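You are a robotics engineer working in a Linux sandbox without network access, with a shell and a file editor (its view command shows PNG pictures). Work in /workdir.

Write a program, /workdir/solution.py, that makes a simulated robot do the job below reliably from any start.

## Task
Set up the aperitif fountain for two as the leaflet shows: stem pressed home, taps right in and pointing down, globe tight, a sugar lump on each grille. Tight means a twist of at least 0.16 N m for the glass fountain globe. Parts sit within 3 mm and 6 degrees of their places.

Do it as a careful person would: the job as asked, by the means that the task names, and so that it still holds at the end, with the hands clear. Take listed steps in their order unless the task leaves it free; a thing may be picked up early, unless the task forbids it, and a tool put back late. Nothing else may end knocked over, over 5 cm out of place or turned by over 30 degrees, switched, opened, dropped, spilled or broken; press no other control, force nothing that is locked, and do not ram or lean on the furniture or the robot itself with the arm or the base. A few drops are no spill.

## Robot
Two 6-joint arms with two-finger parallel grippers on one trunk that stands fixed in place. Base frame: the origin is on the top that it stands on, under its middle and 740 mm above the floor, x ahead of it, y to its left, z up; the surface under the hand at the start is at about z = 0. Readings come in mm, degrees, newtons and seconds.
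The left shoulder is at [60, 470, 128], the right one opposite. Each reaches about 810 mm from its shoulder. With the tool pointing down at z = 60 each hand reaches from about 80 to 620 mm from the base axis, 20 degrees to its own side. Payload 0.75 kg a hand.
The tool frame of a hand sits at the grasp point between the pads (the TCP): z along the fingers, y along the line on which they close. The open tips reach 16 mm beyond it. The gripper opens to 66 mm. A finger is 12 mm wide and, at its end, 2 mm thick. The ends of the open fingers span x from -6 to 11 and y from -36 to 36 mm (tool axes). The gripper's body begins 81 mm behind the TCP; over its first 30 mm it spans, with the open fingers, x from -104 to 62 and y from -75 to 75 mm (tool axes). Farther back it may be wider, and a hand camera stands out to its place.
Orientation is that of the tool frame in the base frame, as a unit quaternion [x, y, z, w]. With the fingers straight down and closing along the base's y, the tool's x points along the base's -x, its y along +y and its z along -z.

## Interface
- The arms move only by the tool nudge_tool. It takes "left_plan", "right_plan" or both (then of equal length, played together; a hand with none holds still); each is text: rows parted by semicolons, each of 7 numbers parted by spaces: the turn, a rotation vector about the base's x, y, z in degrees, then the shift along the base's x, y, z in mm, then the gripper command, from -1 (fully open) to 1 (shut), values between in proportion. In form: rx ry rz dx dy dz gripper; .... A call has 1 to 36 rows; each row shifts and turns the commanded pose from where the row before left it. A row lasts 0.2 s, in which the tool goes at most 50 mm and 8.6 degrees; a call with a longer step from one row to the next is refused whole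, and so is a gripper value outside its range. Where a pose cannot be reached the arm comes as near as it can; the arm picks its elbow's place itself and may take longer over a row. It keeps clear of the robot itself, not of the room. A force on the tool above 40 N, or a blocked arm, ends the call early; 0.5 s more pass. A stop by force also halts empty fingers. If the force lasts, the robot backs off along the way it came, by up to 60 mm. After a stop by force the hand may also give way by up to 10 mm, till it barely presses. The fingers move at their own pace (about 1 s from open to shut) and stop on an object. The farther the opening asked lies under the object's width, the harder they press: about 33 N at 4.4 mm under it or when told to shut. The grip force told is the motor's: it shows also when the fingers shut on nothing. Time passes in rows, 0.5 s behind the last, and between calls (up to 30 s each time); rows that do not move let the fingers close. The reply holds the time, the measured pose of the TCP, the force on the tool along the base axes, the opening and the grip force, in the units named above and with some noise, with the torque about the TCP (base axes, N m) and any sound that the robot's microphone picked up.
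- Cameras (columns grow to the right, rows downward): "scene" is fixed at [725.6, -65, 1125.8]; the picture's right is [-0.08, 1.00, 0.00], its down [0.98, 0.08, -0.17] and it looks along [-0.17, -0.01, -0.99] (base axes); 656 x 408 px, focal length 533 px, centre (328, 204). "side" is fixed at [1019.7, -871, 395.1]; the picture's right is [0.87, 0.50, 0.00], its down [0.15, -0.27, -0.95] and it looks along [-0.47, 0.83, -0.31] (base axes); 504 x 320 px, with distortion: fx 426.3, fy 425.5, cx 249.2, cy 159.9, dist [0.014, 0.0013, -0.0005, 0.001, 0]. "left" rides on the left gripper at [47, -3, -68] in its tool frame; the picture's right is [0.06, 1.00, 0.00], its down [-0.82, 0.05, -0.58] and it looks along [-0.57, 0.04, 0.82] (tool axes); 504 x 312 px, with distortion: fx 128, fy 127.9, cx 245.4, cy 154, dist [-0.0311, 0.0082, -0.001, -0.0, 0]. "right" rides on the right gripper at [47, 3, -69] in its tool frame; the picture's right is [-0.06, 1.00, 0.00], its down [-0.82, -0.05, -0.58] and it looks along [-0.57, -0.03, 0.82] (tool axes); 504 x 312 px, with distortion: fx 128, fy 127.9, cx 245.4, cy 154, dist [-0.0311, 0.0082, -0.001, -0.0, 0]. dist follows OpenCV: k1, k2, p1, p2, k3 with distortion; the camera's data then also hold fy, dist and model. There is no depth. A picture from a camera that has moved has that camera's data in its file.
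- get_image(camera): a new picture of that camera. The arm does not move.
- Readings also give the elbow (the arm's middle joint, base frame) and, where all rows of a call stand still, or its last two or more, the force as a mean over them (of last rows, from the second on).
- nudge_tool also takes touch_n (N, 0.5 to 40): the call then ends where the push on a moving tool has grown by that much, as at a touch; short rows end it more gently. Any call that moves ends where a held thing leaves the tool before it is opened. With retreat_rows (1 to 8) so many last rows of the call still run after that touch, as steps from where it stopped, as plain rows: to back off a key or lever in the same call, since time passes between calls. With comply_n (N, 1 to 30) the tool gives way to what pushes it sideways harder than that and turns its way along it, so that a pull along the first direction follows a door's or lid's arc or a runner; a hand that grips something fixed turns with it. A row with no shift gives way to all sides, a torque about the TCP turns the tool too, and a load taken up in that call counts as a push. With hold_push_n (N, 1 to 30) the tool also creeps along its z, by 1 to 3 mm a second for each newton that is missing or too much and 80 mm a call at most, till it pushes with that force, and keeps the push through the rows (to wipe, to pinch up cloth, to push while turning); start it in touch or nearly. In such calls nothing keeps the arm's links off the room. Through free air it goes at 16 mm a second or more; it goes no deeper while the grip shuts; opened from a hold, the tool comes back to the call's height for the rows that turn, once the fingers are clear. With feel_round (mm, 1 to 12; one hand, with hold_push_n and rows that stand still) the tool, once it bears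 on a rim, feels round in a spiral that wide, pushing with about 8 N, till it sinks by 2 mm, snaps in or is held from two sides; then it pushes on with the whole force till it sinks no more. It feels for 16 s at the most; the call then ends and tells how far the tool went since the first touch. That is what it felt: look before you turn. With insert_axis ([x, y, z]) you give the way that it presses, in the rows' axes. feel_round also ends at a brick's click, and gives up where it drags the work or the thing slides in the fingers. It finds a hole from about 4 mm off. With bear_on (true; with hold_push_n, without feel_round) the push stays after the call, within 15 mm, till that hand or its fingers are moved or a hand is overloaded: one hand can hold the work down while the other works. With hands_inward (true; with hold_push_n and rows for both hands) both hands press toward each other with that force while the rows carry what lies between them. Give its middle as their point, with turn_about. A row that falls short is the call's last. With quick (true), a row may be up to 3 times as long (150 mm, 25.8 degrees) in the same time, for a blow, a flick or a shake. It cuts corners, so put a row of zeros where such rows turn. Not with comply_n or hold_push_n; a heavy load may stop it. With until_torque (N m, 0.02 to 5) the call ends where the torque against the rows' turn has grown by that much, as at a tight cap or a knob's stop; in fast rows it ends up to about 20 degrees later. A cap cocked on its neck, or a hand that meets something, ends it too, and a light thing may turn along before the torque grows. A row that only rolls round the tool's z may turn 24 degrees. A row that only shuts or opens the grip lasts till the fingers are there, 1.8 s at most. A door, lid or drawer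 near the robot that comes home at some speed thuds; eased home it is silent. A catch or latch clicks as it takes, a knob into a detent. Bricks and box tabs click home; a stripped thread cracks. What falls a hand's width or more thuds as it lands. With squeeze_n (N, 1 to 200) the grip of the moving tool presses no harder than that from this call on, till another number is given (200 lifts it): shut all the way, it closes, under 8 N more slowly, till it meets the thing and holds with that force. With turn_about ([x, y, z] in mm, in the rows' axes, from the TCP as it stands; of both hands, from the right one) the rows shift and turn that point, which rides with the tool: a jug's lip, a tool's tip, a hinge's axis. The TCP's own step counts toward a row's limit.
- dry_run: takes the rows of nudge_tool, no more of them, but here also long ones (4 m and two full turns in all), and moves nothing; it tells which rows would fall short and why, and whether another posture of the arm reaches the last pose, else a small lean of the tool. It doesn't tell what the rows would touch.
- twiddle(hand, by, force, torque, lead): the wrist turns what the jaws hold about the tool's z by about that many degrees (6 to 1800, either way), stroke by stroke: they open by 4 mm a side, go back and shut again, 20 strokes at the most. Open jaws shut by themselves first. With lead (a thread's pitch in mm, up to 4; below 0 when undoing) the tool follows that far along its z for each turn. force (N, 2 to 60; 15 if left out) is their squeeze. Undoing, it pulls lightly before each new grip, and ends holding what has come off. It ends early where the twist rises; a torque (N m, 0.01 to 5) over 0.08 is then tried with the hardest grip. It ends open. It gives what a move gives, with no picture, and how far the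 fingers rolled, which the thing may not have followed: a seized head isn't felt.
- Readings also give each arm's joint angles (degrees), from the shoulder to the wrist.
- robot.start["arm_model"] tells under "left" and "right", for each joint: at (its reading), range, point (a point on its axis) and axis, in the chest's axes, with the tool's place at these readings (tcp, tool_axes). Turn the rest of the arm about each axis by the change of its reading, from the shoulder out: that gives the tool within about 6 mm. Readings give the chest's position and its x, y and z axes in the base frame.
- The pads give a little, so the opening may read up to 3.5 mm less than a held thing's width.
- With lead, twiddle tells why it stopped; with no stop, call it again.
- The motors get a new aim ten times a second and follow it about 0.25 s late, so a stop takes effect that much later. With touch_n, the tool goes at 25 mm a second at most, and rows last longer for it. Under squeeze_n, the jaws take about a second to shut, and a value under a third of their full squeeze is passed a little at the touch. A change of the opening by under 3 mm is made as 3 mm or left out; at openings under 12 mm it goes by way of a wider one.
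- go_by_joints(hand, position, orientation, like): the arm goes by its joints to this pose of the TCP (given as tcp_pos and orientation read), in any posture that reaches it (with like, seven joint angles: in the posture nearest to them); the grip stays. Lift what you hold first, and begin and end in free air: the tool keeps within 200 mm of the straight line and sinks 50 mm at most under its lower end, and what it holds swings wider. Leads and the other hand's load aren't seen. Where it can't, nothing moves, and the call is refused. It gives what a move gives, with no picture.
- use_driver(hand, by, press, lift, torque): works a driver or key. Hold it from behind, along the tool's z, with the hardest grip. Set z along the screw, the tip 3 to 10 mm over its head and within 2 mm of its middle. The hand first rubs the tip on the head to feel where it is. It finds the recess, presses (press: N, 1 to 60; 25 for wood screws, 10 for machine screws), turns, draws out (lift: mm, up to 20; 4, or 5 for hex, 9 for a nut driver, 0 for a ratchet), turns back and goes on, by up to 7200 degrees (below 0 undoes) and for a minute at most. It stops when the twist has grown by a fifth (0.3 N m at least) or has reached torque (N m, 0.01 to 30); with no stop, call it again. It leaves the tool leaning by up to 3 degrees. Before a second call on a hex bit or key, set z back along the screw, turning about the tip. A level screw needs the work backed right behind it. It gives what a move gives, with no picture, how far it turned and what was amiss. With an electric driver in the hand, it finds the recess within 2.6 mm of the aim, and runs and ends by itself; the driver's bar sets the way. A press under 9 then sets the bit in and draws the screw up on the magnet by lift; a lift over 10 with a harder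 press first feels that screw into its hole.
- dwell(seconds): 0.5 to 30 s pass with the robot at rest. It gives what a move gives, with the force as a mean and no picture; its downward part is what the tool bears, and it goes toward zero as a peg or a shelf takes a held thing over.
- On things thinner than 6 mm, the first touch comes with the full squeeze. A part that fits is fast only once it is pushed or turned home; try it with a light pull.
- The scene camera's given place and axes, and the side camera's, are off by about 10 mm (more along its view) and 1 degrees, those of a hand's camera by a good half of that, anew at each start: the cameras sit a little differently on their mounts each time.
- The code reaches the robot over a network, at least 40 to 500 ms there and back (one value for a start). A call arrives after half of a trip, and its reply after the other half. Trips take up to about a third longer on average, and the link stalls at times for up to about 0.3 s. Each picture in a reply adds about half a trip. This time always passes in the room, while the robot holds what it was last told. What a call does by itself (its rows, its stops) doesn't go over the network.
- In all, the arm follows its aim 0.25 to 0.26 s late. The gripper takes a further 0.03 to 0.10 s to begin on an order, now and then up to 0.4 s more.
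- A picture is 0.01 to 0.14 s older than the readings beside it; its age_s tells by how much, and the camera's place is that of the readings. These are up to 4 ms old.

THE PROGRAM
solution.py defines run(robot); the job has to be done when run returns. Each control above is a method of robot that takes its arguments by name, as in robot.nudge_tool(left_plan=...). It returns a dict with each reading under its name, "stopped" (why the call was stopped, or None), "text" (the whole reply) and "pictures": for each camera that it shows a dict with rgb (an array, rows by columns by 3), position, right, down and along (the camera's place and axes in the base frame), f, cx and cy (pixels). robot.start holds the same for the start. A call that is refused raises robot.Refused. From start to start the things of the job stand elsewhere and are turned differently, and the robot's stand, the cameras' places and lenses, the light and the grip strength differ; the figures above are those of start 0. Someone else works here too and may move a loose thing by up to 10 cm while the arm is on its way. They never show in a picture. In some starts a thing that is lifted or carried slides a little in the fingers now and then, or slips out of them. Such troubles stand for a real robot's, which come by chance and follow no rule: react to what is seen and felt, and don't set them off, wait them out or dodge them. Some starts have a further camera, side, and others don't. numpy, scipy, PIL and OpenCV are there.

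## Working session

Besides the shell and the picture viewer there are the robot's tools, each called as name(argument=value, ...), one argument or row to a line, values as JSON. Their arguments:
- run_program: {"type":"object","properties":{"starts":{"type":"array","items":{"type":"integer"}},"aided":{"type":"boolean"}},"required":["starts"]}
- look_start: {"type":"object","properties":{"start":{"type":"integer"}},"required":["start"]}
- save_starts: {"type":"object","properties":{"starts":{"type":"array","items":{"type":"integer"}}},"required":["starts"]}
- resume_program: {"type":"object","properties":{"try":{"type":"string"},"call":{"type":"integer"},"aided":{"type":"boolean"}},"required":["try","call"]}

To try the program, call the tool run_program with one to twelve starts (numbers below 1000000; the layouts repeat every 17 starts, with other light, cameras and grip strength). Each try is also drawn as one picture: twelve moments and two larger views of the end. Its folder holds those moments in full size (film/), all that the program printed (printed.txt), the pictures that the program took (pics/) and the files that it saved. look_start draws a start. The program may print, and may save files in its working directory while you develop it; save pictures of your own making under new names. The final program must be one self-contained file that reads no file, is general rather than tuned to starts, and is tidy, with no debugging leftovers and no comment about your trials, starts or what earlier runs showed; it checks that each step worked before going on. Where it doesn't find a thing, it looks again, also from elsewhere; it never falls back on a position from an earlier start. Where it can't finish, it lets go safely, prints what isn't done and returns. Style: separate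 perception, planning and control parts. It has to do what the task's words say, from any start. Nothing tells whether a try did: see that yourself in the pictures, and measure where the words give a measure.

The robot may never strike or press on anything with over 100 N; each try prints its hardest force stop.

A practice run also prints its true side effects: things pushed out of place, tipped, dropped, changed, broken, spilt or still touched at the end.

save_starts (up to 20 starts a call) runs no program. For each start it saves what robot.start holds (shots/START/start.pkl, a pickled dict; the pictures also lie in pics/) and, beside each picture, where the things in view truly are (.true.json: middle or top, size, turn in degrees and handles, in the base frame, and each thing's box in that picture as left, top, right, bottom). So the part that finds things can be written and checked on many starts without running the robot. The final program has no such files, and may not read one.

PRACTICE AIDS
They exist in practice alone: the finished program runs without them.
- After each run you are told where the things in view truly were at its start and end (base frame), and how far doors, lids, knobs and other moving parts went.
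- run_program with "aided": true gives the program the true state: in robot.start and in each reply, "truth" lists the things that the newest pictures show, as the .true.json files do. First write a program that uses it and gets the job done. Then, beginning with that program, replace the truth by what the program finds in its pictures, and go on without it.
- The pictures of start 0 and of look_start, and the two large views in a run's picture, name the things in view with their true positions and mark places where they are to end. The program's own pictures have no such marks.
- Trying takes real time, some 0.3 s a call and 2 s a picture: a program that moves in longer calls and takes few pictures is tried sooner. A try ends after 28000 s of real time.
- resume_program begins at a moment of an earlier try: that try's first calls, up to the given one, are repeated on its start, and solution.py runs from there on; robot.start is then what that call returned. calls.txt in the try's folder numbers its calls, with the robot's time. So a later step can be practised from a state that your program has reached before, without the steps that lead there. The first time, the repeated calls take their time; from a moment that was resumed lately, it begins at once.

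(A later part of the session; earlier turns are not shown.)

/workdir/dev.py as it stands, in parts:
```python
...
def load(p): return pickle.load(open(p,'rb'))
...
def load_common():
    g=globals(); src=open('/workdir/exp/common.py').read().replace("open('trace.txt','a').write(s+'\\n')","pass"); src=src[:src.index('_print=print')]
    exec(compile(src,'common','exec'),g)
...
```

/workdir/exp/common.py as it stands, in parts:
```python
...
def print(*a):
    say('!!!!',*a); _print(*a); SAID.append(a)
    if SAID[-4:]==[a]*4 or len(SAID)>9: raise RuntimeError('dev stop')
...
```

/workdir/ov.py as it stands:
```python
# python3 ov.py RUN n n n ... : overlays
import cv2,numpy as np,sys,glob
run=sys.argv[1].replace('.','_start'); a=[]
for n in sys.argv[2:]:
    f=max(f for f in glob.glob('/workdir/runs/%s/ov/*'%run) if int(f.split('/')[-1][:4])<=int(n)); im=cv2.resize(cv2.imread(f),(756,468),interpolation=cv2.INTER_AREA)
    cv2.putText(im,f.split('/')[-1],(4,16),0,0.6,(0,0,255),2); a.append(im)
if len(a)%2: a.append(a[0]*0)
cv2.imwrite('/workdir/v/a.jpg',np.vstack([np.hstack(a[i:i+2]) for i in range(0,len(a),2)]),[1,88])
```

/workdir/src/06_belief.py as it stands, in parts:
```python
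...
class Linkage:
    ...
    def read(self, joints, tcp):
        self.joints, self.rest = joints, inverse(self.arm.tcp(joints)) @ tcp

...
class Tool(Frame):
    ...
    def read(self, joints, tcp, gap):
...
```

```bash
cd /workdir && cat src/11_hand.py; sed -n '/^class Space/,/^def plan_view/p' src/09_space.py
```

```text
# ======================================================================================
# Control
# ======================================================================================

class Trouble(Exception):
    """A step did not go as planned."""


class Hand:
    """Drives one arm and its gripper.

    Friction gives each joint some play: the command has to lead by a certain angle before the joint
    follows. That lead is known roughly for either direction and is learned from every free move.
    The joints are springs, so a further lead makes the hand push.
    """

    PARKED = np.array([0, -20, 100, 0, 90, 0.0])
    PLAY = np.array([0.14, 0.78, 0.42, 0.2, 0.22, 0.3])
    STIFFNESS = np.array([170, 270, 400, 62, 65, 10]) * RAD * 1000   # N mm for each degree

    def __init__(self, robot, room, side, pair):
        self.robot, self.room, self.side, self.pair = robot, room, side, pair
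        self.tool = room.tools[side]
        self.linkage = self.tool.parent
        self.arm = self.linkage.arm
        self.command, self.command_sure = self.linkage.joints, False
        self.opening = Tool.OPEN
        self.pinch = np.zeros(3)                        # the point between the pads at which it holds
        self.roll = np.zeros(3)                         # the axis of a round piece that it holds, in that thing's axes
        self.match = 0.0                                # how well its camera has shown what it holds
        self.heard = ""
        self.learned = np.zeros((2, 6))
        self.weight = 0.0                               # of what it carries, in N
        self.push = np.zeros(3)                         # the force that it is to exert ...
        self.push_point = np.zeros(3)                   # ... at this point in the tool's axes
        self.reply = robot.start

    def pads(self):
        """The tool's axes at the point between the pads."""
        return self.tool.pose() @ shift(self.pinch)

    def levers(self, joints, point):
        """How a point in the tool's axes moves with each joint, in mm for a radian, as columns."""
        motions = self.arm.joint_twists(joints) / RAD
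        return motions[:3] + np.cross(motions[3:].T, apply(self.arm.tcp(joints), point)).T

    def leads(self, joints):
        """The leads at which the joints begin to move down and up, as two rows."""
        forearm, wrist, tcp = (self.levers(joints, p)[2] / 1000 for p in (
            apply(inverse(self.arm.tcp(joints)), place(self.arm.links(joints)[2])), -Z * self.arm.tool, np.zeros(3)))
        sag = forearm * [0, 1.2, 0, 0, 0, 0] + wrist * [0, 1.3, 0.3, 0, 0, 0] + tcp * [0, 1.0, 0.6, 2.7, 1.0, 0]
        play = self.PLAY + np.abs(sag) * [0, 0.3, 0.3, 0, 0, 0]
        load = self.push @ self.levers(joints, self.push_point) + self.weight * tcp * 1000
        return sag + load / self.STIFFNESS + np.outer([-1, 1], play) + self.learned

    def note(self, reply):
        """Takes in a reply; tells whether the robot stopped early, after which it commands both arms to where they are."""
        self.reply = reply
        self.heard += str(reply.get("heard", ""))
        self.room.read(reply)
        for hand in self.pair.values() if reply["stopped"] else ():
            hand.command, hand.command_sure = hand.linkage.joints, False
        if "left the tool" in reply["text"]:
            raise Trouble("a thing slipped out of the fingers")
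        if "out of reach" in reply["text"]:
            self.command_directly(self.linkage.joints)
            raise Trouble(f"the {self.side} hand cannot reach that far")
        return bool(reply["stopped"])

    def command_directly(self, joints):
        """Lets the robot itself go to a posture, which also tells its exact command."""
        pose = self.arm.tcp(joints)
        self.command, self.command_sure = joints, False
        with contextlib.suppress(self.robot.Refused):
            self.command_sure = not self.note(self.robot.go_by_joints(
                hand=self.side, position=place(pose).tolist(), like=np.insert(joints, 2, 0).tolist(),
                orientation=Rotation.from_matrix(pose[:3, :3]).as_quat().tolist()))

    def send(self, commands, **options):
        """Plays joint commands, one a row; tells whether the robot stopped early."""
        commands = np.vstack([self.command, commands])
        poses = self.arm.tcp(commands)
        far, turned = distance(poses[1:], poses[:-1])
        parts = 1 + np.maximum(far / 46, turned / 8).astype(int)
        commands = np.vstack([np.linspace(a, b, n + 1)[1:] for a, b, n in zip(commands, commands[1:], parts)])
        grip = 1 - 2 * self.opening / Tool.OPEN
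        for first in range(0, len(commands), 36):
            poses = self.arm.tcp(np.vstack([self.command, commands[first:first + 36]]))
            rows = np.roll(difference(poses[1:], poses[:-1]), 3, 1)
            plan = "; ".join(" ".join(f"{value:.4f}" for value in (*row, grip)) for row in rows)
            try:
                reply = self.robot.nudge_tool(**{self.side + "_plan": plan}, **options)
            except self.robot.Refused as refusal:
                raise Trouble(f"the robot refused a move ({refusal})") from None
            if self.note(reply):
                return True
            self.command = commands[first:first + 36][-1]
        return False

    def follow(self, path, speed, free=True, **options):
        """Moves the true joints along a path at that many mm a row, easing in and out.

        After a free move the command eases back into the play, so that the joints do not creep on.
        """
        start = self.linkage.joints
        path = np.vstack([start, np.asarray(path) - self.linkage.offsets])
        poses = self.arm.tcp(path)
        lengths = np.maximum(distance(poses[1:], poses[:-1])[0], norm(np.diff(path, axis=0) * [9, 9, 7, 5, 5, 4]))
        marks = np.concatenate([[0], np.cumsum(lengths + 1e-6)])
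        count = 1 + int(marks[-1] / speed + 0.7)
        paces = np.minimum(1, np.minimum(np.arange(count) + 1, count - np.arange(count)) / 2.5)
        targets = np.stack([np.interp(np.cumsum(paces) / paces.sum() * marks[-1], marks, q) for q in path.T], 1)
        down, up = self.leads(start)
        lean = np.clip((self.command - start - down) / np.maximum(up - down, 0.1), 0, 1)
        commands, run = [], np.zeros(6)
        for target, step in zip(targets, np.diff(np.vstack([start, targets]), axis=0)):
            lean = np.clip(lean + step / 0.04, 0, 1)
            run = np.where(run * step > 0, run + step, step)
            down, up = self.leads(target)
            commands.append(target + down + lean * (up - down))
        aim = commands[-1]
        if free:
            commands += [aim, aim, aim + (0.5 - lean) * (up - down) * [0, 0.6, 0.5, 0, 0, 0]]
        stopped = self.send(commands, **options)
        if free and not stopped:
            self._learn(aim, run)
        return stopped

    def _learn(self, aim, run):
        """Moves the leads of the direction in which each joint last ran toward those that it needed."""
        surplus = np.clip(aim - self.linkage.joints - self.leads(self.linkage.joints), -0.7, 0.7)
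        news = np.where(np.outer([-1, 1], run) > 0.1, surplus * [0.35, 0.5, 0.3, 0.2, 0.2, 0.2], 0)
        self.learned += news + 0.4 * news[::-1]
        middle, half = self.learned.mean(0), np.diff(self.learned, axis=0)[0] / 2
        self.learned = middle + np.outer([-1, 1], np.clip(half, -0.5 * self.PLAY, 0.6 * self.PLAY))

    def postures(self, poses):
        """The true joint angles that bring the true TCP to each of some poses in turn."""
        like = self.linkage.joints + self.linkage.offsets
        path = self.arm.solve(inverse(self.linkage.stand) @ poses @ inverse(self.linkage.rest @ self.tool.local))[0]
        if not (np.abs(np.diff(np.vstack([like, path]), axis=0)).max() < 25 and path[-1, 2] > min(like[2], 22)):
            raise Trouble(f"the {self.side} hand cannot reach that far")
        return path

    def glide(self, goal, speed=12, **options):
        """Moves the TCP straight to a pose."""
        now = self.tool.pose()
        far, turned = distance(goal, now)
        shares = np.linspace(0, 1, 2 + int(far / 8 + turned / 3))[1:]
        return self.follow(self.postures(nudged(now, np.outer(shares, difference(goal, now)))), speed, **options)

    def travel(self, goal, speed=40):
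        """Goes round all that is in the way to a pose of the TCP, or to a posture; if need be by way of where it parks."""
        space, gap = Space(self.room, self.side), max(self.tool.gap, self.opening)
        posture, parked = goal if goal.ndim == 1 else space.postures(goal), self.PARKED + self.linkage.offsets
        path = space.route([space.joints, posture], gap) or space.route([space.joints, parked, posture], gap)
        if not path:
            raise Trouble(f"the {self.side} hand finds no way")
        stopped = self.follow(path, speed) or f"{self.side} forearm leant" in self.reply["text"]
        if not stopped and not self.command_sure and space.slack(posture, self.tool.gap, True) > 15:
            self.command_directly(self.command)
        if stopped or np.abs(self.linkage.joints + self.linkage.offsets - posture).max() > 4:
            raise Trouble(f"the {self.side} arm met something on its way")

    def park(self):
        if np.abs(self.linkage.joints - self.PARKED).max() > 10:
            self.travel(self.PARKED + self.linkage.offsets)

    def settle(self, goal, tolerance, point=np.zeros(3), weights=np.eye(3), tries=4):
        """Corrects the pose till a point in the tool's axes misses by less than the tolerance; gives the miss.

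        The shoulder, which has most play, is left out of corrections that hardly need it.
        """
        self.postures(goal[None])
        for left in range(tries, -1, -1):
            now, joints = self.tool.pose(), self.linkage.joints + self.linkage.offsets
            miss = np.concatenate([weights @ (apply(goal, point) - apply(now, point)), 0.4 * difference(goal, now)[3:]])
            if norm(miss) < tolerance or not left:
                return norm(miss)
            rows = np.vstack([weights @ self.levers(joints, point) * RAD, 0.4 * self.arm.joint_twists(joints)[3:] / RAD])
            step = np.linalg.solve(rows.T @ rows + 0.002 * np.eye(6), rows.T @ miss)
            rows[:, 1] = 0
            without = np.linalg.solve(rows.T @ rows + 0.002 * np.eye(6), rows.T @ miss)
            if self.follow([joints + (without if norm(rows @ without - miss) < 0.6 * tolerance else step)], 6):
                raise Trouble(f"the {self.side} hand met something")

    def press(self, goal, way, point, most, force=0.0, lead=2.5):
        """Feels its way to a pose from the side of way, pushing harder where it sticks, up to some force.

        It ends early at a sound. Gives how far a point in the tool's axes still is from its goal.
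        """
        def height():
            return (apply(self.tool.pose(), point) - apply(goal, point)) @ way

        self.push_point, self.heard, gap = point, "", self.tool.gap
        for _ in range(30):
            before = height()
            if before < 0.3 or self.heard:
                break
            self.push = -force * way
            stopped = self.glide(shift(way * (before - lead)) @ goal, 3, free=False)
            if not self.heard and (stopped or abs(self.tool.gap - gap) > 2.5):
                raise Trouble(f"what the {self.side} hand pressed jammed or came loose in its fingers")
            if before - height() < 0.6:
                if force >= most:
                    break
                force = min(force + max(1.5, most / 6), most)
        return height()

    def back_off(self):
        self.glide(self.tool.pose() @ shift(-BACK_OFF * Z), 8, free=False)

    def relax(self):
        """Stops pushing and stays where it is."""
        self.push = np.zeros(3)
        easy = self.linkage.joints + self.leads(self.linkage.joints).mean(0)
        self.send([(self.command + easy) / 2, easy])

    def set_jaws(self, opening, squeeze=200):
        self.opening = opening
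        self.send([self.command], squeeze_n=squeeze)
        for _ in range(3):
            if opening < 1 and self.reply[self.side + "_gripper_force"] > 1 or abs(self.tool.gap - opening) < 2.5:
                break
            self.send([self.command] * 2)
class Space:
    """Where one arm is free to go, as the room is believed to be now. Joint angles are the true ones."""

    def __init__(self, room, side, ignored=(), alone=False):
        self.side, self.tool = side, room.tools[side]
        self.arm = copy.copy(self.tool.parent.arm)
        self.arm.shoulder = apply(self.tool.parent.stand, self.arm.shoulder)
        self.joints = self.tool.parent.joints + self.tool.parent.offsets
        self.load, self.weight = np.zeros((0, 5)), 0
        self.obstacles, self.failed_grips = room.clutter + room.suspect, room.failed_grips
        for body in room.bodies:
            if body.parent is self.tool:
                self.load = np.column_stack([apply(body.local, body.kind.balls[:, :3]), body.kind.balls[:, 3:]])
                self.weight = FITS[body.kind].weight
            elif body not in ignored and body.known:
                self.obstacles.append((body.shape, body.pose()))
        if not alone:
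            self.obstacles.append(room.arm_as_balls(OTHER[side], gripper_balls(room.tools[OTHER[side]].gap)))

    def postures(self, poses):
        """The joint angles for tool poses, well away from limits and singularities; else NaN."""
        joints = self.arm.solve(poses)[0]
        good = np.all((joints > self.arm.limits[:, 0] + 9) & (joints < self.arm.limits[:, 1] - 9), -1)
        return np.where((good & (joints[..., 2] > 31) & (joints[..., 4] > 17))[..., None], joints, np.nan)

    @staticmethod
    def strain(joints):
        """A cost that grows toward a stretched elbow, a straight wrist and the ends of the rolls."""
        def under(value, comfortable, span):
            return np.square(np.maximum(comfortable - value, 0) / span)

        rolls = under(-np.abs(joints[..., 3]), -110, 50) + under(-np.abs(joints[..., 5]), -140, 30)
        return np.nan_to_num(under(joints[..., 2], 58, 20) + under(joints[..., 4], 38, 16) + rolls, nan=np.inf)

    def slack(self, joints, gap, loaded=False, most=40.0):
        """How much room the arm has beyond its margins, in each of many postures."""
        flat = np.reshape(joints, (-1, 6))
        result, reached = np.full(len(flat), -np.inf), np.flatnonzero(~np.isnan(flat[:, 0]))
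        at_tool = np.vstack([gripper_balls(gap), self.load]) if loaded else gripper_balls(gap)
        for chunk in np.array_split(reached, 1 + len(reached) // 400) if len(reached) else ():
            centres, radii, margins = arm_balls(self.arm, flat[chunk], at_tool)
            keep_off = np.broadcast_to(radii + margins, centres.shape[:-1])
            off_its_base = norm((centres - self.arm.shoulder)[..., :2]) - np.where(np.arange(len(radii))[::-1] < len(at_tool), 90, -np.inf)
            free = np.minimum(np.minimum(centres[..., 2], off_its_base) - keep_off, most)
            for shape, pose in self.obstacles:
                near = norm(centres - apply(pose, shape.middle)) - shape.radius - keep_off < free
                if near.any():
                    room = shape.clearance(apply(inverse(pose), centres[near])) - keep_off[near]
                    free[near] = np.minimum(free[near], room)
            result[chunk] = free.min(1)
        return result.reshape(np.shape(joints)[:-1])

    def swept(self, poses):
        """The room that the arm takes up in some tool poses, as an obstacle."""
        joints = self.postures(poses)
        centres, radii, margins = arm_balls(self.arm, joints[~np.isnan(joints[:, 0])], gripper_balls(Tool.OPEN))
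        return Balls(centres.reshape(-1, 3), np.tile(radii + margins, len(centres))), np.eye(4)

    def _passable(self, starts, ends, gap, wanted):
        """Whether straight joint moves keep clear; wanted gives the slack needed for each TCP pose."""
        count = int(np.clip(np.abs(ends - starts).max() / 2.5, 4, 45))
        path = starts + np.linspace(0, 1, count + 1)[1:, None, None] * (ends - starts)
        return np.all(self.slack(path, gap, True, 25) >= wanted(self.arm.tcp(path)), 0)

    def route(self, stations, gap):
        """Postures, straight between which the arm and its load get from station to station; None if there are none."""
        legs = [None if np.isnan(ends).any() else self._leg(np.array(ends), gap) for ends in itertools.pairwise(stations)]
        return sum(legs, []) if all(legs) else None

    def _leg(self, ends, gap):
        """A way between two postures: with room to spare if that can be, and without swaying a load, which might then slip."""
        tools, slacks, random = self.arm.tcp(ends), self.slack(ends, gap, True) - 2, np.random.default_rng(0)
        ups = tools[:, 2, :3]
        for most_sway, (comfort, growth) in itertools.product((16, 180) if self.weight else (180,), ((22, 0.25), (9, 0.1))):
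            def wanted(tcp):
                sway = (angle_between(tcp[..., None, 2, :3], ups).sum(-1) - angle_between(*ups)) / 2
                near_an_end = (slacks + growth * norm(place(tcp)[..., None, :] - place(tools))).min(-1)
                return np.where(sway > most_sway, np.inf, np.minimum(comfort, near_an_end))

            if self._passable(ends[:1], ends[1:], gap, wanted)[0]:
                return [ends[1]]
            for spread in (0.4, 1, 1.6):
                shares = random.uniform(0, 1, (60, 1))
                strays = spread * random.normal([0, -14, 0, 0, 0, 0], [12, 12, 16, 18, 16, 18], (60, 6))
                poses = self.arm.tcp(ends[0] + shares * (ends[1] - ends[0]) + strays)
                if most_sway < 180:
                    up = np.einsum("nij,nj->ni", poses[:, :3, :3], ups[0] + shares * (ups[1] - ups[0]))
                    wrists = place(poses) - self.arm.tool * poses[:, :3, 2]
                    poses = turn_about(wrists, unit(np.cross(up, Z)), angle_between(up, Z)) @ poses
                vias = self.postures(np.vstack([poses, *shift(np.outer([50, 110, 170], spread * Z))[:, None] @ tools]))
                vias = vias[self.slack(vias, gap, True) > comfort]
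                if not len(vias):
                    continue
                cost = norm((vias[:, None] - ends) * [2, 2, 1.5, 1, 1, 0.7])
                leaving, arriving = (np.flatnonzero(self._passable(end[None], vias, gap, wanted)) for end in ends)
                pairs = sorted(itertools.product(leaving, arriving),
                               key=lambda p: cost[p[0], 0] + cost[p[1], 1] + 1.5 * norm(vias[p[0]] - vias[p[1]]))
                for a, b in pairs[:12]:
                    if a == b or self._passable(vias[[a]], vias[[b]], gap, wanted)[0]:
                        return [vias[a], vias[b], ends[1]]
        return None

    def views(self, point, reach, keep_off):
        """Postures in which the hand's camera sees a point from that far, and the directions it looks in."""
        tilts = [(0, 0)] + list(itertools.product((18, 34, 50, 66, 80), range(0, 360, 30)))
        turns = np.array([turn(Z, bearing) @ turn(Y, 180 - tilt) @ turn(Z, roll)
                          for tilt, bearing in tilts for roll in range(0, 360, 30)])
        aim = unit([-0.22, 0, 1])
        joints = self.postures(shift(point) @ turns @ shift(-EYE - reach * aim))
        good = self.slack(joints, Tool.OPEN, True) > keep_off
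        return joints[good], turns[good, :3, :3] @ aim


def plan_view(room, side, point, reach, earlier=(), keep_off=12, but=None, wishes=None):
```

```bash
cd /workdir && python3 - <<'E'
exec(open('/workdir/dev.py').read()); load_common()
L=load('runs/049_start166/log.pkl'); print(type(L),len(L))
for e in L[114:120]:
    print({k:(v if not isinstance(v,dict) else {a:(b if a!='truth' and a!='pictures' else '..') for a,b in v.items() if not a.startswith('left') and a not in('text',)}) for k,v in (e.items() if isinstance(e,dict) else enumerate(e))}.__repr__()[:2600]); print()
E
ls runs/049_start166/film; python3 ov.py 049.166 112 117
```

```text
<class 'list'> 357
{0: 115, 1: 'nudge_tool', 2: {'right_plan': '0.0000 -0.0000 -0.0000 0.0000 0.0000 0.0000 1.0000', 'squeeze_n': 18}, 3: {'stopped': None, 't': 310.9, 'right_tcp_pos': [611.2, -188.0, 78.5], 'right_orientation': [-0.009, 0.942, -0.005, 0.336], 'right_contact_force': [-2.3, -1.8, 0.3], 'right_mean force': [-2.35, -1.59, 0.0], 'right_ft_torque': [-0.08, 0.02, 0.01], 'right_finger_gap': 51.3, 'right_gripper_force': 16.3, 'right_joint angles': [33.6, 36.8, 0.0, 72.6, -32.5, 41.3, 51.7], 'right_elbow': [249.1, -343.9, 333.1], "right joints allow a turn about the tool's z of": [120.0, -220.0], 'chest position': [0.1, -0.0, 128.3], 'chest axes': [[1.0, 0.0, 0.0], [0.0, 1.0, 0.0], [0.0, 0.0, 1.0]], 'truth': '..'}}

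{0: 116, 1: 'nudge_tool', 2: {'right_plan': '1.0515 -1.4406 -0.0557 0.8036 0.6497 25.1544 1.0000; 0.0114 0.0204 -0.0010 -0.6122 -0.3448 10.6241 1.0000; 0.0141 0.0235 -0.0034 -0.7572 -0.4345 13.2197 1.0000; 0.0108 0.0167 -0.0052 -0.5887 -0.3470 10.4533 1.0000; 0.0067 0.0097 -0.0003 -0.3124 -0.1743 5.1788 1.0000'}, 3: {'stopped': None, 't': 312.7, 'right_tcp_pos': [611.0, -188.3, 122.0], 'right_orientation': [-0.009, 0.942, -0.006, 0.335], 'right_contact_force': [0.3, -0.5, -3.0], 'right_ft_torque': [0.02, -0.07, 0.05], 'right_finger_gap': 51.3, 'right_gripper_force': 16.0, 'right_joint angles': [33.6, 34.2, 0.0, 68.5, -28.9, 47.2, 46.6], 'right_elbow': [241.0, -348.9, 343.0], "right joints allow a turn about the tool's z of": [130.0, -220.0], 'chest position': [0.1, -0.0, 128.3], 'chest axes': [[1.0, 0.0, 0.0], [0.0, 1.0, 0.0], [0.0, 0.0, 1.0]], 'truth': '..'}}

{0: 117, 1: 'get_image', 2: {'camera': 'right'}, 3: {'stopped': None, 'taken': '', 'truth': '..'}}

{0: 118, 1: 'nudge_tool', 2: {'right_plan': '-0.2589 0.3986 1.6121 -0.5348 2.2913 -1.1196 1.0000; -0.4030 0.9891 3.1774 -3.2283 5.6680 -0.2444 1.0000; -0.3918 1.0137 4.0511 -4.0297 7.2869 0.2426 1.0000; -0.2682 0.7616 4.1220 -4.0097 7.4733 0.8612 1.0000; -0.1467 0.5051 4.1739 -3.9757 7.6185 1.4871 1.0000; -0.0275 0.2455 4.2068 -3.9283 7.7222 2.1174 1.0000; 0.0890 -0.0158 4.2208 -3.8680 7.7839 2.7491 1.0000; 0.2023 -0.2777 4.2158 -3.7955 7.8037 3.3791 1.0000; 0.3121 -0.5389 4.1921 -3.7114 7.7819 4.0046 1.0000; 0.4181 -0.7981 4.1498 -3.6164 7.7188 4.6225 1.0000; 0.5200 -1.0541 4.0893 -3.5111 7.6152 5.2301 1.0000; 0.6176 -1.3057 4.0111 -3.3961 7.4717 5.8245 1.0000; -2.4966 3.1448 4.4416 -9.2903 3.5389 -37.8117 1.0000; -0.6345 0.5893 4.5908 -9.1990 3.5895 -7.3489 1.0000; -0.3122 0.4429 4.6545 -9.3310 3.7166 -6.5392 1.0000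; 0.0141 0.2885 4.6917 -9.4013 3.8224 -5.7141 1.0000; 0.3426 0.1266 4.7017 -9.4093 3.9055 -4.8791 1.0000; 0.6710 -0.0418 4.6842 -9.3547 3.9646 -4.0400 1.0000; 0.9972 -0.2161 4.6388 -9.2379 3.9984 -3.2025 1.0000; 1.0302 -0.3011 3.6596 -7.2651 3.2054 -1.9636 1.0000; 0.5917 -0.1938 1.8078 -3.5802 1.6002 -0.7844 1.0000; 0.0000 -0.0000 -0.0000 0.0000 0.0000 0.0000 1.0000; 0.0000 -0.0000 -0.0000 0.0000 0.0000 0.0000 1.0000; 0.4881 -0.7778 0.0000 0.8209 0.5152 8.4762 1.0000'}, 3: {'stopped': 'stopped in row 12 (right hand): the held thing left the tool; the commanded pose is now the measured one', 't': 318.3, 'right_tcp_pos': [572.7, -105.4, 154.3], 'right_orientation': [-0.366, 0.868, 0.131, 0.308], 'right_contact_force': [2.5, 1.9, 1.4], 'right_ft_torque': [-0.05, 0.07, 0.03], 'right_finger_gap': 0.0, 'right_gripper_force': 20.9, 'right_joint angles': [32.8, 31.8, 0.0, 66.2, 11.8, 44.3, -18.6], 'right_elbow': [235.9, -357.2, 351.1], "right joints allow a turn about the tool's z of": [190.0, -150.0], 'chest position': [0.1, -0.0, 128.3], 'chest axes': [[1.0, 0.0, 0.0], [0.0, 1.0, 0.0], [0.0, 0.0, 1.0]], 'heard': 'crash', 'stopped in row 12 (right hand)': 'the held thing left the tool; the commanded pose is now the measured one', 'truth': '..'}}

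{0: 119, 1: 'nudge_tool', 2: {}, 3: {'stopped': None, 't': 319.4, 'right_tcp_pos': [572.6, -105.3, 154.2], 'right_orientation': [-0.366, 0.868, 0.131, 0.308], 'right_contact_force': [0.7, -0.2, 1.0], 'right_ft_torque': [-0.07, 0.0, 0.02], 'right_finger_gap': 0.0, 'right_gripper_force': 22.3, 'right_joint angles': [32.8, 31.9, 0.0, 66.2, 11.8, 44.3, -18.6], 'right_elbow': [235.9, -357.2, 351.1], 'chest position': [0.1, -0.0, 128.3], 'chest axes': [[1.0, 0.0, 0.0], [0.0, 1.0, 0.0], [0.0, 0.0, 1.0]], 'truth': '..'}}

{0: 120, 1: 'nudge_tool', 2: {'right_plan': '0.6294 -0.9034 -0.0629 0.5665 0.0431 10.9947 1.0000; 0.6295 -0.9033 -0.0621 0.4021 -0.0632 11.0181 1.0000'}, 3: {'stopped': None, 't': 320.7, 'right_tcp_pos': [574.9, -104.3, 161.3], 'right_orientation': [-0.366, 0.866, 0.134, 0.312], 'right_contact_force': [-0.5, -0.1, -1.3], 'right_ft_torque': [0.04, 0.01, -0.01], 'right_finger_gap': 0.0, 'right_gripper_force': 21.9, 'right_joint angles': [32.7, 31.9, 0.0, 65.1, 12.1, 44.9, -18.7], 'right_elbow': [235.9, -357.2, 351.1], "right joints allow a turn about the tool's z of": [190.0, -150.0], 'chest position': [0.1, -0.0, 128.3], 'chest axes': [[1.0, 0.0, 0.0], [0.0, 1.0, 0.0], [0.0, 0.0, 1.0]], 'truth': '..'}}

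00_0s.png
01_58s.png
02_108s.png
03_170s.png
04_261s.png
05_370s.png
06_547s.png
07_730s.png
08_825s.png
09_974s.png
10_1110s.png
11_1265s.png
```

View /workdir/v/a.jpg

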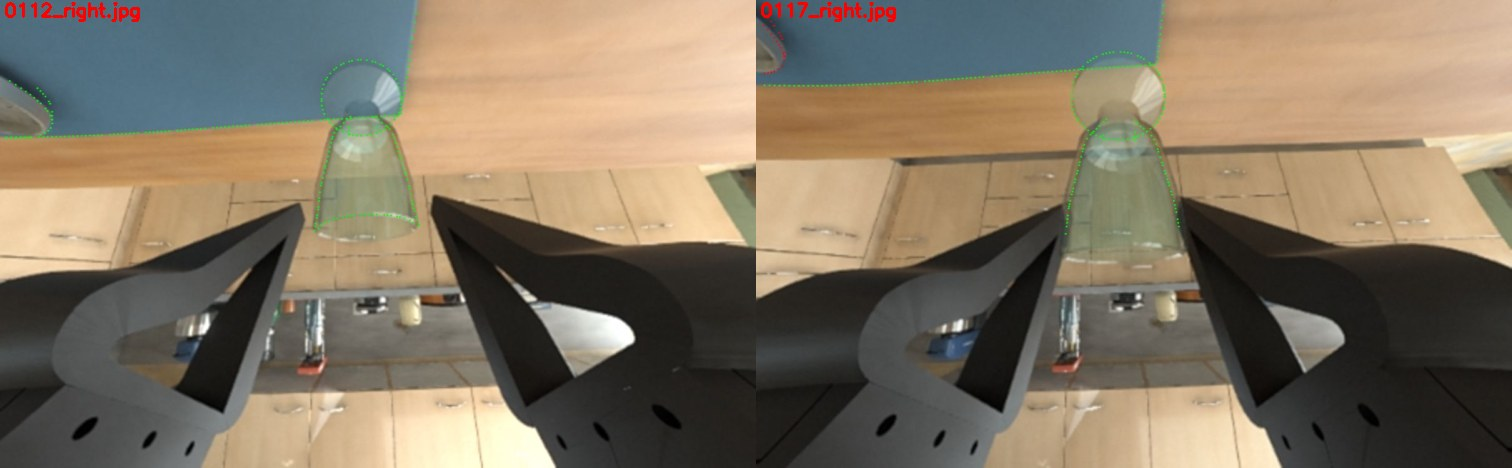

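```bash
cd /workdir && python3 - <<'E'
import glob,re,pickle
for f in sorted(glob.glob('runs/*/trace.txt')):
    L=open(f).read().split('\n'); last=''
    for i,l in enumerate(L):
        if l.startswith(('lifted','drag ','choose')): last=l[:120]
        if 'left the tool' in l and l.strip().startswith('#') or 'crash' in l or 'thud' in l: print(f[5:-10],l.strip()[:75],'|',last)
E
sed -n '/^PLINTH = /,/^class Seat/p' src/04_parts2.py | cut -c1-200; sed -n '/^def glass_shape/,/^def /p' src/04_parts2.py
```

```text
012_start3 # 42 STOP stopped in row 4 (left hand): the held thing left the tool; the c | lifted [ 0.08 -0.45  0.99 11.25 -0.19  0.25] [404.0, 315.0, 52.0] 100.00 79 est [404.66 313.1   51.91] 99.74 79.16
019_start9 # 492 ['stopped in row 15 (right hand): the held thing left the tool; the c | 
019_start9 # 503 ['stopped in row 12 (right hand): the held thing left the tool; the c | 
019_start9 # 514 ['stopped in row 15 (right hand): the held thing left the tool; the c | 
019_start9 # 522 ['stopped in row 15 (right hand): the held thing left the tool; the c | 
019_start9 # 530 ['stopped in row 36 (right hand): the held thing left the tool; the c | 
024_start1 # 626 ['heard: thud, thud'] | lifted 593 key [-1.2  1.2  2.4  0.7 -0.1  0.7] 0.41 [587.0, 367.0, 66.0] -85.00 2 est [582.68 375.17  66.49] 90.60 1.59
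024_start1 # 627 ['heard: thud, thud, thud, thud'] | lifted 593 key [-1.2  1.2  2.4  0.7 -0.1  0.7] 0.41 [587.0, 367.0, 66.0] -85.00 2 est [582.68 375.17  66.49] 90.60 1.59
024_start5 # 263 ['stopped in row 1 (right hand): the held thing left the tool; the co | lifted 262 glass [ 0.5  0.3 -0.4  0.1 -0.2 -0. ] 0.06 [301.0, 24.0, 40.0] 87.00 62 est [352.28  18.41  89.75] 77.28 1.68
030_start1 # 23 ['stopped in row 11 (right hand): the held thing left the tool; the co | drag right 0.12 [-20.  20. -45.]
030_start1 # 49 ['stopped in row 5 (right hand): the held thing left the tool; the com | drag right 0.12 [-20.  20. -30.]
030_start1 # 50 ['stopped in row 1 (right hand): the held thing left the tool; the com | drag right 0.12 [-20.  20. -30.]
030_start4 # 471 ['heard: thud'] | lifted 365 tap [ 1.3  1.5  0.1 -3.  -1.1 -0.4] 0.66 [512.0, 332.0, 67.0] 176.00 4 est [505.71 332.79  68.26] 169.59 3.26
032_start13 # 390 ['heard: thud', 'stops so far: 2, the hardest at 42 N', 'stopped in r | lifted 389 lump [-0.4 -0.3  3.5  0.3 -0.6 -0.8] 0.66 [578.0, -454.0, 55.0] -102.00 29 est [ 582.93 -458.9    55.11] -100
036_start102 # 426 ['stopped in row 6 (left hand): the held thing left the tool; the com | choose tap left cost 0.93 width 20.00 tilt 30.03 xup -0.50
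037_start111 # 37 ['heard: thud', 'stopped in row 7 (left hand): the held thing left the | lifted 36 stem [-0.3  0.2 -0.2  0.   0.3  2.2] 0.54 [411.0, 219.0, 62.0] 124.00 89 est [411.22 227.59  62.35] 123.71 89.
037_start111 # 719 ['heard: thud', 'stopped in row 10 (right hand): the held thing left  | lifted 718 key [-0.3  1.1 -1.   0.1  1.  -0.8] 0.53 [596.0, -462.0, 57.0] -41.00 1 est [ 596.41 -457.87   57.06] -42.10 
038_start111 # 436 ['heard: thud'] | lifted 401 tap [ 0.9 -1.3 -1.   6.7 -0.6  3.7] 0.63 [454.0, -355.0, 60.0] 46.00 15 est [ 460.04 -350.28   60.84] 46.82 1
038_start111 # 589 ['stopped in row 5 (right hand): the held thing left the tool; the co | choose globe right cost 0.00 width 56 tilt 59.87 xup 0.86
038_start113 # 254 ['stopped in row 5 (left hand): the held thing left the tool; the com | choose grille left cost 0.57 width 58.40 tilt 30.14 xup 0.50
038_start124 # 823 ['heard: crash'] | lifted 775 globe [ 0.8  1.1  0.4 -0.5 -0.2  0. ] 0.80 [278.0, -174.0, 87.0] 52.00 103 est [ 277.09 -172.36   87.72] 77.8
041_start125 # 140 ['stopped in row 7 (right hand): the held thing left the tool; the co | lifted 139 glass [-0.1  0.5 -0.  -0.4  0.1 -0. ] 0.60 [599.0, -78.0, 90.0] 176.00 0 est [603.11 -78.45  90.23] -11.37 0.
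041_start126 # 125 ['stopped in row 5 (left hand): the held thing left the tool; the com | choose glass left cost 0.00 width 51.70 tilt 50.09 xup 0.77
041_start132 # 235 ['stopped in row 5 (right hand): the held thing left the tool; the co | lifted 234 grille [-1.2  3.1  3.3 -7.5 -4.3  0.2] 0.78 [581.0, -385.0, 60.0] 88.00 0 est [ 584.28 -388.68   57.95] -64.9
041_start134 # 65 ['stopped in row 3 (left hand): the held thing left the tool; the comm | lifted 45 stem [0.4 0.9 1.9 1.1 0.1 0.2] 0.45 [288.0, 217.0, 57.0] 60.00 92 est [293.66 216.33  56.94] 59.98 90.57
041_start135 # 71 ['stopped in row 9 (left hand): the held thing left the tool; the comm | lifted 70 stem [ 0.3 -0.1  0.2 -0.8 -0.6  0.8] 0.57 [466.0, 161.0, 57.0] -117.00 87 est [475.74 155.22  58.16] 62.48 87.
041_start135 # 98 ['stopped in row 5 (left hand): the held thing left the tool; the comm | choose stem left cost 1.53 width 14.40 tilt 70.13 xup 0.94
041_start135 # 117 ['stopped in row 8 (left hand): the held thing left the tool; the com | lifted 116 stem [-1.5  0.9 -0.5  0.5 -0.4 -0.4] 0.51 [477.0, 129.0, 59.0] 168.00 87 est [485.69 121.7   59.06] 5.01 87.1
044_start142 # 173 ['stopped in row 7 (left hand): the held thing left the tool; the com | lifted 172 grille [-0.1  0.5 -1.5 -3.7 -0.  -0.1] 0.77 [619.0, 446.0, 56.0] -25.00 1 est [619.52 439.21  56.66] 53.47 3.
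044_start144 # 143 ['stopped in row 11 (right hand): the held thing left the tool; the c | lifted 142 glass [-0.4 -0.3  0.6  0.3 -1.   0. ] 0.50 [635.0, -300.0, 93.0] 1.00 0 est [ 635.08 -295.94   93.14] 1.88 1.
044_start145 # 414 ['stopped in row 5 (right hand): the held thing left the tool; the co | choose tap right cost 1.44 width 11.30 tilt 30.17 xup 0.00
047_start158 # 21 ['stopped in row 9 (right hand): the held thing left the tool; the com | drag right 5.27 [-100.   20.   45.]
049_start166 # 118 ['heard: crash', 'stopped in row 12 (right hand): the held thing left | lifted 117 glass [ 0.5 -1.  -1.7  1.4  0.2  0. ] 0.48 [609.0, -187.0, 94.0] 37.00 0 est [ 608.99 -187.5    94.72] -117.8
PLINTH = Kind("plinth", plinth_shape(), "pale", 0.33, pinches=[Pinch(32 * Z, X, 33.8), Pinch(32 * Z, Y, 27.4)]
              + [pinch for x in (RING_X, -RING_X) for pinch in around([x, 0, 27.8], Z, Y, 57, 4, range(0, 180, 15))])
BOARDS = (Kind("stem board", board_shape(1), "blue"), Kind("globe board", board_shape(-1), "blue"))
LEAFLET = Kind("leaflet", leaflet_shape(), "pale")
STEM = Kind("stem", stem_shape(), "pale", 0.35, [Y], [X, Z], alike=HALF_TURN,
            pinches=around(101 * Z, Z, X, 14.4, 0, range(0, 180, 15)) + [Pinch(144 * Z, X, 44, 0.7), Pinch(144 * Z, Y, 24.8, 0.7)])
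GLASS = Kind("glass", glass_shape(), "green", 0.22, [Z], [leaning(15), X],
             [Pinch(69 * Z, Y, 51.7), Pinch(44 * Z, Y, 47, 6), Pinch(2 * Z, Y, 48, 10)], ROUND)
GRILLE = Kind("grille", grille_shape(), "pale", 0.42, [Z], [leaning(17)], [Pinch(12 * Z, Y, 58.4)], ROUND)
LUMP = Kind("sugar lump", Shape(1.5).box(27, 18, -5.8, 5.8), "pale", 0.45, [Z], [Y, X],
            [Pinch(3.5 * Z, Y, 18), Pinch(3.5 * Z, X, 27, 0.2)], turn([0 * Z, X, Y, Z], 180))
TAP = Kind("tap", tap_shape(), "brass", 0.35, [Y, -Y, leaning(15)], [Z, -Z],
           around(23 * X, X, Y, 11.3, 0.2, range(0, 180, 15))
           + [pinch for angle in range(-45, 46, 15) for pinch in around([BARREL_X, 0, 1.5], Z, Y, 20, (angle / 42) ** 2, [angle])])
KEY = Kind("key", key_shape(), "dark", 0.33, [[0.3, 1, 0], [-0.3, 1, 0]], [Z, Y, -Z], alike=HALF_TURN,
           pinches=around(24 * Z, Z, Y, 14, 0, (-15, 0, 15)) + [Pinch(25.2 * Z, X, 27, 0.3)]
           + around(8 * Z, Z, Y, 8, 2, range(0, 180, 30)) + around(4.5 * Z, Z, Y, 8, 3, range(0, 180, 30)))
GLOBE = Kind("globe", globe_shape(), "green", 0.33, [Z, leaning(55)], [leaning(103), leaning(113)], [Pinch(96 * Z, Y, 56)], ROUND)
FLAT = (PLINTH, *BOARDS)


@dataclasses.dataclass
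class Fit:
    """How a kind of part is handled and goes into its seat."""
    way: np.ndarray     # out of the seat, in the part's axes
    tip: np.ndarray     # the point that goes in first
    depth: float        # how far it goes in
    inside: float       # how near to home it has to get to be surely past the seat's mouth
    play: float         # how far off the middle it can sit there
    probe: float        # the push with which it seeks the mouth, in N
    force: float        # the most push with which it goes home, in N
    squeeze: float      # in N
    weight: float       # in N
    thread: float = 0   # the last part of the way, which it has to be screwed
    beyond: float = 5   # how far past home the hand may press, which covers the part's sliding in the fingers
    snaps: bool = False

    @property
    def deep(self):
        return self.depth > 10

    @property
    def loose(self):
        return self.play > 1


FITS = {STEM: Fit(Z, 2 * Z, 16, 12.5, 0.3, 4.5, 30, 200, 1.5, beyond=14, snaps=True),
        GLASS: Fit(Z, 0 * Z, 5, 2.5, 0.8, 3, 1.5, 18, 0.8),
        GRILLE: Fit(Z, 0 * Z, 7, 3.5, 1.5, 1.5, 1.5, 15, 0.3),
        LUMP: Fit(Z, -5.8 * Z, 3, 3.5, 1.5, 1.5, 0, 8, 0),
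        TAP: Fit(X, -17.3 * X, 17.3, 13.5, 0.5, 3, 6, 200, 0.4, beyond=1.6),
        KEY: Fit(Z, 0 * Z, 15.5, 12, 0.4, 3, 8, 200, 0.1, beyond=2.5),
        GLOBE: Fit(Z, 0 * Z, 11, 8, 0.3, 1.5, 1.5, 200, 2, thread=6),
        PLINTH: Fit(Z, 0 * Z, 0, 0, 0, 0, 0, 200, 6)}
TIGHT = 0.2     # the twist that makes the globe tight with some to spare, in N m


@dataclasses.dataclass(eq=False)
class Seat:
def glass_shape():
    """Its tint changes at the edge of the foot, in the bowl's wall, round the bowl's bottom, and at both edges of the brim."""
    shape = Shape(1.5, shade=1, glassy=True)
    shape.turned([(0, 0), (24, 0), (24, 4), (9.4, 14.8), (20.3, 30), (25.8, 61), (25.9, 82), (0, 82)], opaque=False)
    shape.surface([(0, 0), (24, 0), (24, 4), (8, 15.5)]).surface([(8, 15.5), (17.6, 30.5), (23.2, 61), (24, 72), (25.3, 82)])
    return shape.surface([(9.3, 23.9), (8.3, 22), (9.3, 20.1)]).surface([(25.9, 81.9), (25.9, 82), (23.5, 82), (23.5, 81.9)])


def grille_shape():
```

```bash
cd /workdir && sed -n 1,200p src/10_grasp.py
```

```text
PAD_X = 2.0         # the middle of the pads along the tool's x
HOVER = 19.0        # how far before the mouth of its seat a carried part first stops
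BACK_OFF = 38.0     # how far behind a grip the open hand begins and ends


def opening_for(width, taking=True):
    return min(width + (12 if taking else 8), Tool.OPEN)


@dataclasses.dataclass
class Grips:
    """Ways to take a thing, one in each row of the arrays, in the thing's axes."""
    poses: np.ndarray   # of the TCP
    widths: np.ndarray
    middles: np.ndarray
    rolls: np.ndarray   # the axis of the round piece that is held, else zero
    costs: np.ndarray

    def __getitem__(self, rows):
        return Grips(*(column[rows] for column in vars(self).values()))


@functools.cache
def grips(kind):
    """All grips in which the gripper touches a thing only with its pads."""
    turns = (turn(Z, [0, 180])[:, None] @ turn(Y, np.arange(0, 360, 10))).reshape(-1, 4, 4)
    found = []
    for pinch, depth in itertools.product(kind.pinches, (3, 8, 13) if kind is KEY else (3, 7, 11)):
        poses = frame(pinch.middle, pinch.axis, Z if abs(pinch.axis[2]) < 0.7 else X) @ turn(X, 90) @ turns @ shift([-PAD_X, 0, -depth])
        for gap, back, needed in ((pinch.width + 3.5, 0, 0), *((opening_for(pinch.width), back, 1.5) for back in (0, 10, 22))):
            balls = gripper_balls(gap)
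            room = kind.shape.clearance(apply(poses @ shift(-back * Z), balls[:, :3])) - balls[:, 3]
            poses = poses[np.all(room > needed + (balls[:, 4] > 2) * 3, 1)]
        found.extend((pose, pinch.width, pinch.middle, pinch.roll, pinch.cost + (depth - 3) ** 2 / 130) for pose in poses)
    return Grips(*(np.array(column) for column in zip(*found)))


def swing(tools, joints, earlier):
    """A cost, for each newton of load, where the wrist has to unwind on its way to some tool poses and so swings the load about."""
    return 2.5 * (np.abs((joints - earlier)[..., [3, 5]].sum(-1)) > 200) * norm(tools[..., :2, 2])


def stop_costs(space, tools, width, way, taking, least_slack, limit):
    """The cost of taking or leaving a thing at each of some tool poses; way is the thing's shift from or to there."""
    opening, costs = opening_for(width, taking), np.full(tools.shape[:-2], np.inf)
    balls = gripper_balls(opening)
    chosen = (tools[..., 2, :3] @ balls[:, :3].T + tools[..., 2, 3:] - balls[:, 3] - balls[:, 4]).min(-1) > least_slack
    joints = space.postures(np.stack([tools[chosen], tools[chosen] @ shift(-BACK_OFF * Z), shift(way) @ tools[chosen]]))
    strain, slack = np.max(space.strain(joints) * [[1], [0.7], [0.7]], 0), np.full(chosen.sum(), 7.0)
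    there, behind, under_way = joints
    for postures, gap in ((there, opening), ((2 * there + behind) / 3, opening), (behind, opening), (under_way, width)):
        hopeful = (strain < np.broadcast_to(limit, costs.shape)[chosen]) & (slack > least_slack)
        slack = np.where(hopeful, slack, -np.inf)
        slack[hopeful] = np.minimum(slack[hopeful], space.slack(postures[hopeful], gap, most=7))
    costs[chosen] = np.where(slack > least_slack, strain + np.square((7 - slack) / 6) + 0.6 * np.maximum(-slack, 0), np.inf)
    costs[chosen] += space.weight * swing(tools[chosen], there, space.joints)
    for failed, half_turn in itertools.product(space.failed_grips if taking else (), HALF_TURN):
        far, turned = distance(tools[chosen], failed @ half_turn)
        costs[chosen] += 2.5 * ((far < 15) & (turned < 25))
    return costs


def grip_costs(space, kind, choices, poses, way, taking, limit):
    """The costs of a stop for each grip, each pose of the thing, and each of its alike axes; a limit goes for each grip."""
    tools = poses[:, None] @ kind.alike @ choices.poses[:, None, None]
    costs, limit = np.full(tools.shape[:-2], np.inf), np.broadcast_to(limit, len(tools))
    for width in np.unique(choices.widths):
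        rows = (choices.widths == width) & (limit > 0)
        costs[rows] = stop_costs(space, tools[rows], width, way, taking, -3.5 if taking else 0, limit[rows, None, None])
    return costs


def blindness(kind, in_tool):
    """A cost for holding a thing so that the hand's camera does not look toward its tip."""
    return np.clip((angle_between(apply(in_tool, FITS[kind].tip) - EYE, GAZE) - 36) / 10, 0, 1.5)


@dataclasses.dataclass
class Transfer:
    """How one hand takes a thing to a goal. The thing's axes are first changed to alike ones."""
    cost: float
    side: str = None
    alike: np.ndarray = None
    grip: np.ndarray = None     # the TCP in the thing's axes
    middle: np.ndarray = None   # the point between the pads, in the tool's axes
    roll: np.ndarray = None     # the axis about which the thing can roll between the pads, in its own axes
    width: float = None
    opening: float = None       # of the fingers before they shut
    goal: np.ndarray = None
    lift: np.ndarray = None     # the thing's first shift
    detour: bool = False        # whether the goal is only a stop on the way to a seat


def plan_transfer(space, kind, pose, goal, way, lift, limit, loose):
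    """The best way for one arm to take a thing, loose or in a seat, from its pose to a goal, which it nears from way."""
    choices = grips(kind)
    costs = choices.costs + blindness(kind, inverse(choices.poses))
    taking = grip_costs(space, kind, choices, pose[None], lift, loose, limit - costs)[:, 0]
    spent = costs + taking.min(1)
    leaving = grip_costs(space, kind, choices, goal[None], way, False, np.where(spent < limit, min(limit, 99) - spent, 0))[:, 0]
    rows = np.flatnonzero(spent + leaving.min(1) < limit)
    first, last = pose @ kind.alike[:, None] @ choices.poses[rows, None, None], goal @ kind.alike @ choices.poses[rows, None, None]
    swings = FITS[kind].weight * swing(last, space.postures(last), space.postures(first))
    costs = costs[rows, None, None] + taking[rows, :, None] + leaving[rows, None] + swings
    if not costs.min(initial=limit) < limit:
        return Transfer(limit)
    row, taken, left = np.unravel_index(costs.argmin(), costs.shape)
    grip, turned = choices[rows[row]], kind.alike[left]
    return Transfer(costs.min(), space.side, kind.alike[taken] @ inverse(turned), turned @ grip.poses,
                    apply(inverse(grip.poses), grip.middles), apply(turned, grip.rolls), grip.widths,
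                    opening_for(grip.widths, loose), goal, lift)


def plan_either(room, part, goal, way, lift=45 * Z, limit=np.inf, loose=True):
    """The best transfer of a part to a goal, by either hand."""
    best = Transfer(limit)
    for side in SIDES:
        plan = plan_transfer(Space(room, side, [part], alone=True), part.kind, part.pose(), goal, way, lift, best.cost, loose)
        best = plan if plan.side else best
    return best


def approach(seat):
    return seat.way() * (FITS[seat.kind].depth + HOVER)


def plan_leaving(room, side, part, goals, way):
    """The best of some goals for a part as it lies in a hand: the cost, the goal, and the part's alike axes for it."""
    kind, space = part.kind, Space(room, side, alone=True)
    costs = stop_costs(space, goals[:, None] @ kind.alike @ inverse(part.local), space.tool.gap + 1, way, False, -1, 99)
    if len(goals) > 1:
        costs += angle_between((goals[:, None] @ kind.alike)[..., 2, :3], part.pose()[2, :3]) / 40
    goal, alike = np.unravel_index(costs.argmin(), costs.shape)
    return costs.min(), goals[goal], inverse(kind.alike[alike])


def free_spots(room, part):
    """Spots on the table or a board with room for a part, spread over what the arms reach."""
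    grid = GRID[::3, ::3]
    grid = grid + Z * room.ground(grid)[..., None]
    free = (grid[..., 0] > 200) & (grid[..., 0] < room.front - 60)
    free &= cv2.morphologyEx(grid[..., 2], cv2.MORPH_GRADIENT, disc(1)) == 0
    for shape, pose in room.clutter + [(body.shape, body.pose()) for body in room.bodies if body is not part and body.known]:
        for height in (7, 35):
            free[free] = shape.clearance(apply(inverse(pose), grid[free] + height * Z)) > 6
    roomy = 3 * CELL * cv2.distanceTransform(free.astype(np.uint8), cv2.DIST_L2, 5) - part.shape.radius
    merit = np.minimum(roomy, 40) + 3 * np.minimum(roomy, 8)
    spots = []
    for x, y, side in [(*wish, side) for wish in ((450, 330), (370, 130), (340, 30), (520, 200), (340, 250)) for side in (1, -1)]:
        spots.append(grid.reshape(-1, 3)[(merit - norm(grid - [x, side * y, 0]) / 5).argmax()])
        merit[norm(grid - spots[-1]) < 45] = -np.inf
    return np.array(spots)


def plan_laying_down(room, side, part):
    """A pose on a free spot for a held part, firmly lying if that can be, and the part's alike axes for it.

    Where the fingers reach below the part, the pose is a little over the spot.
    """
    spots = free_spots(room, part)
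    for rise, ups in itertools.product((0, 6, 14), (part.kind.rests, part.kind.ups, [part.pose()[2, :3]])):
        goals = (shift(spots + rise * Z)[:, None] @ lying_poses(part.kind, 20, ups)).reshape(-1, 4, 4)
        cost, goal, alike = plan_leaving(room, side, part, goals, 25 * Z)
        if cost < 12:
            return goal, alike
    return None, None


def plan_detour(room, part, seat, limit):
    """A transfer that lays a part down elsewhere or otherwise, so that a hand can then take it to a seat.

    Where one such stop will not do, any stop that changes how the part lies serves as a beginning.
    """
    kind, choices, spaces = part.kind, grips(part.kind), [Space(room, side, [part], alone=True) for side in SIDES]

    def ends(pose, way, taking):
        costs = np.array([choices.costs + grip_costs(space, kind, choices, pose[None], way, taking, 20).min((1, 2)) for space in spaces])
        return np.where(costs < max(8, costs.min() + 2), costs, np.inf)

    def leg(known_ends, rests, way, taking):
        best = np.full(len(rests), np.inf)
        for space, costs in zip(spaces, known_ends):
            rows = np.random.default_rng(0).permutation(np.flatnonzero(np.isfinite(costs)))[:500]
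            more = grip_costs(space, kind, choices[rows], rests, way, taking, 8).min(2, initial=np.inf)
            best = np.minimum(best, (costs[rows, None] + more).min(0, initial=np.inf))
        return best

    first, last = ends(part.pose(), 45 * Z, True), ends(seat.pose(), approach(seat), False)
    spots, best = sorted(free_spots(room, part), key=lambda spot: norm(spot - part.middle())), (limit, None)
    for count, (ups, spot) in enumerate(itertools.product((kind.rests, [part.pose()[2, :3]]), spots)):
        rests = shift(spot) @ lying_poses(kind, 36, ups)
        costs = leg(first, rests, 25 * Z, False)
        hopeful = costs < best[0]
        costs[hopeful] += np.minimum(leg(last, rests[hopeful], 45 * Z, True), 30 + 10 * (ups is not kind.rests))
        best = min(best, (costs.min(), rests[costs.argmin()]), key=lambda stop: stop[0])
        if best[1] is not None and best[0] < 3 + count / 2:
            break
    if best[1] is None:
```

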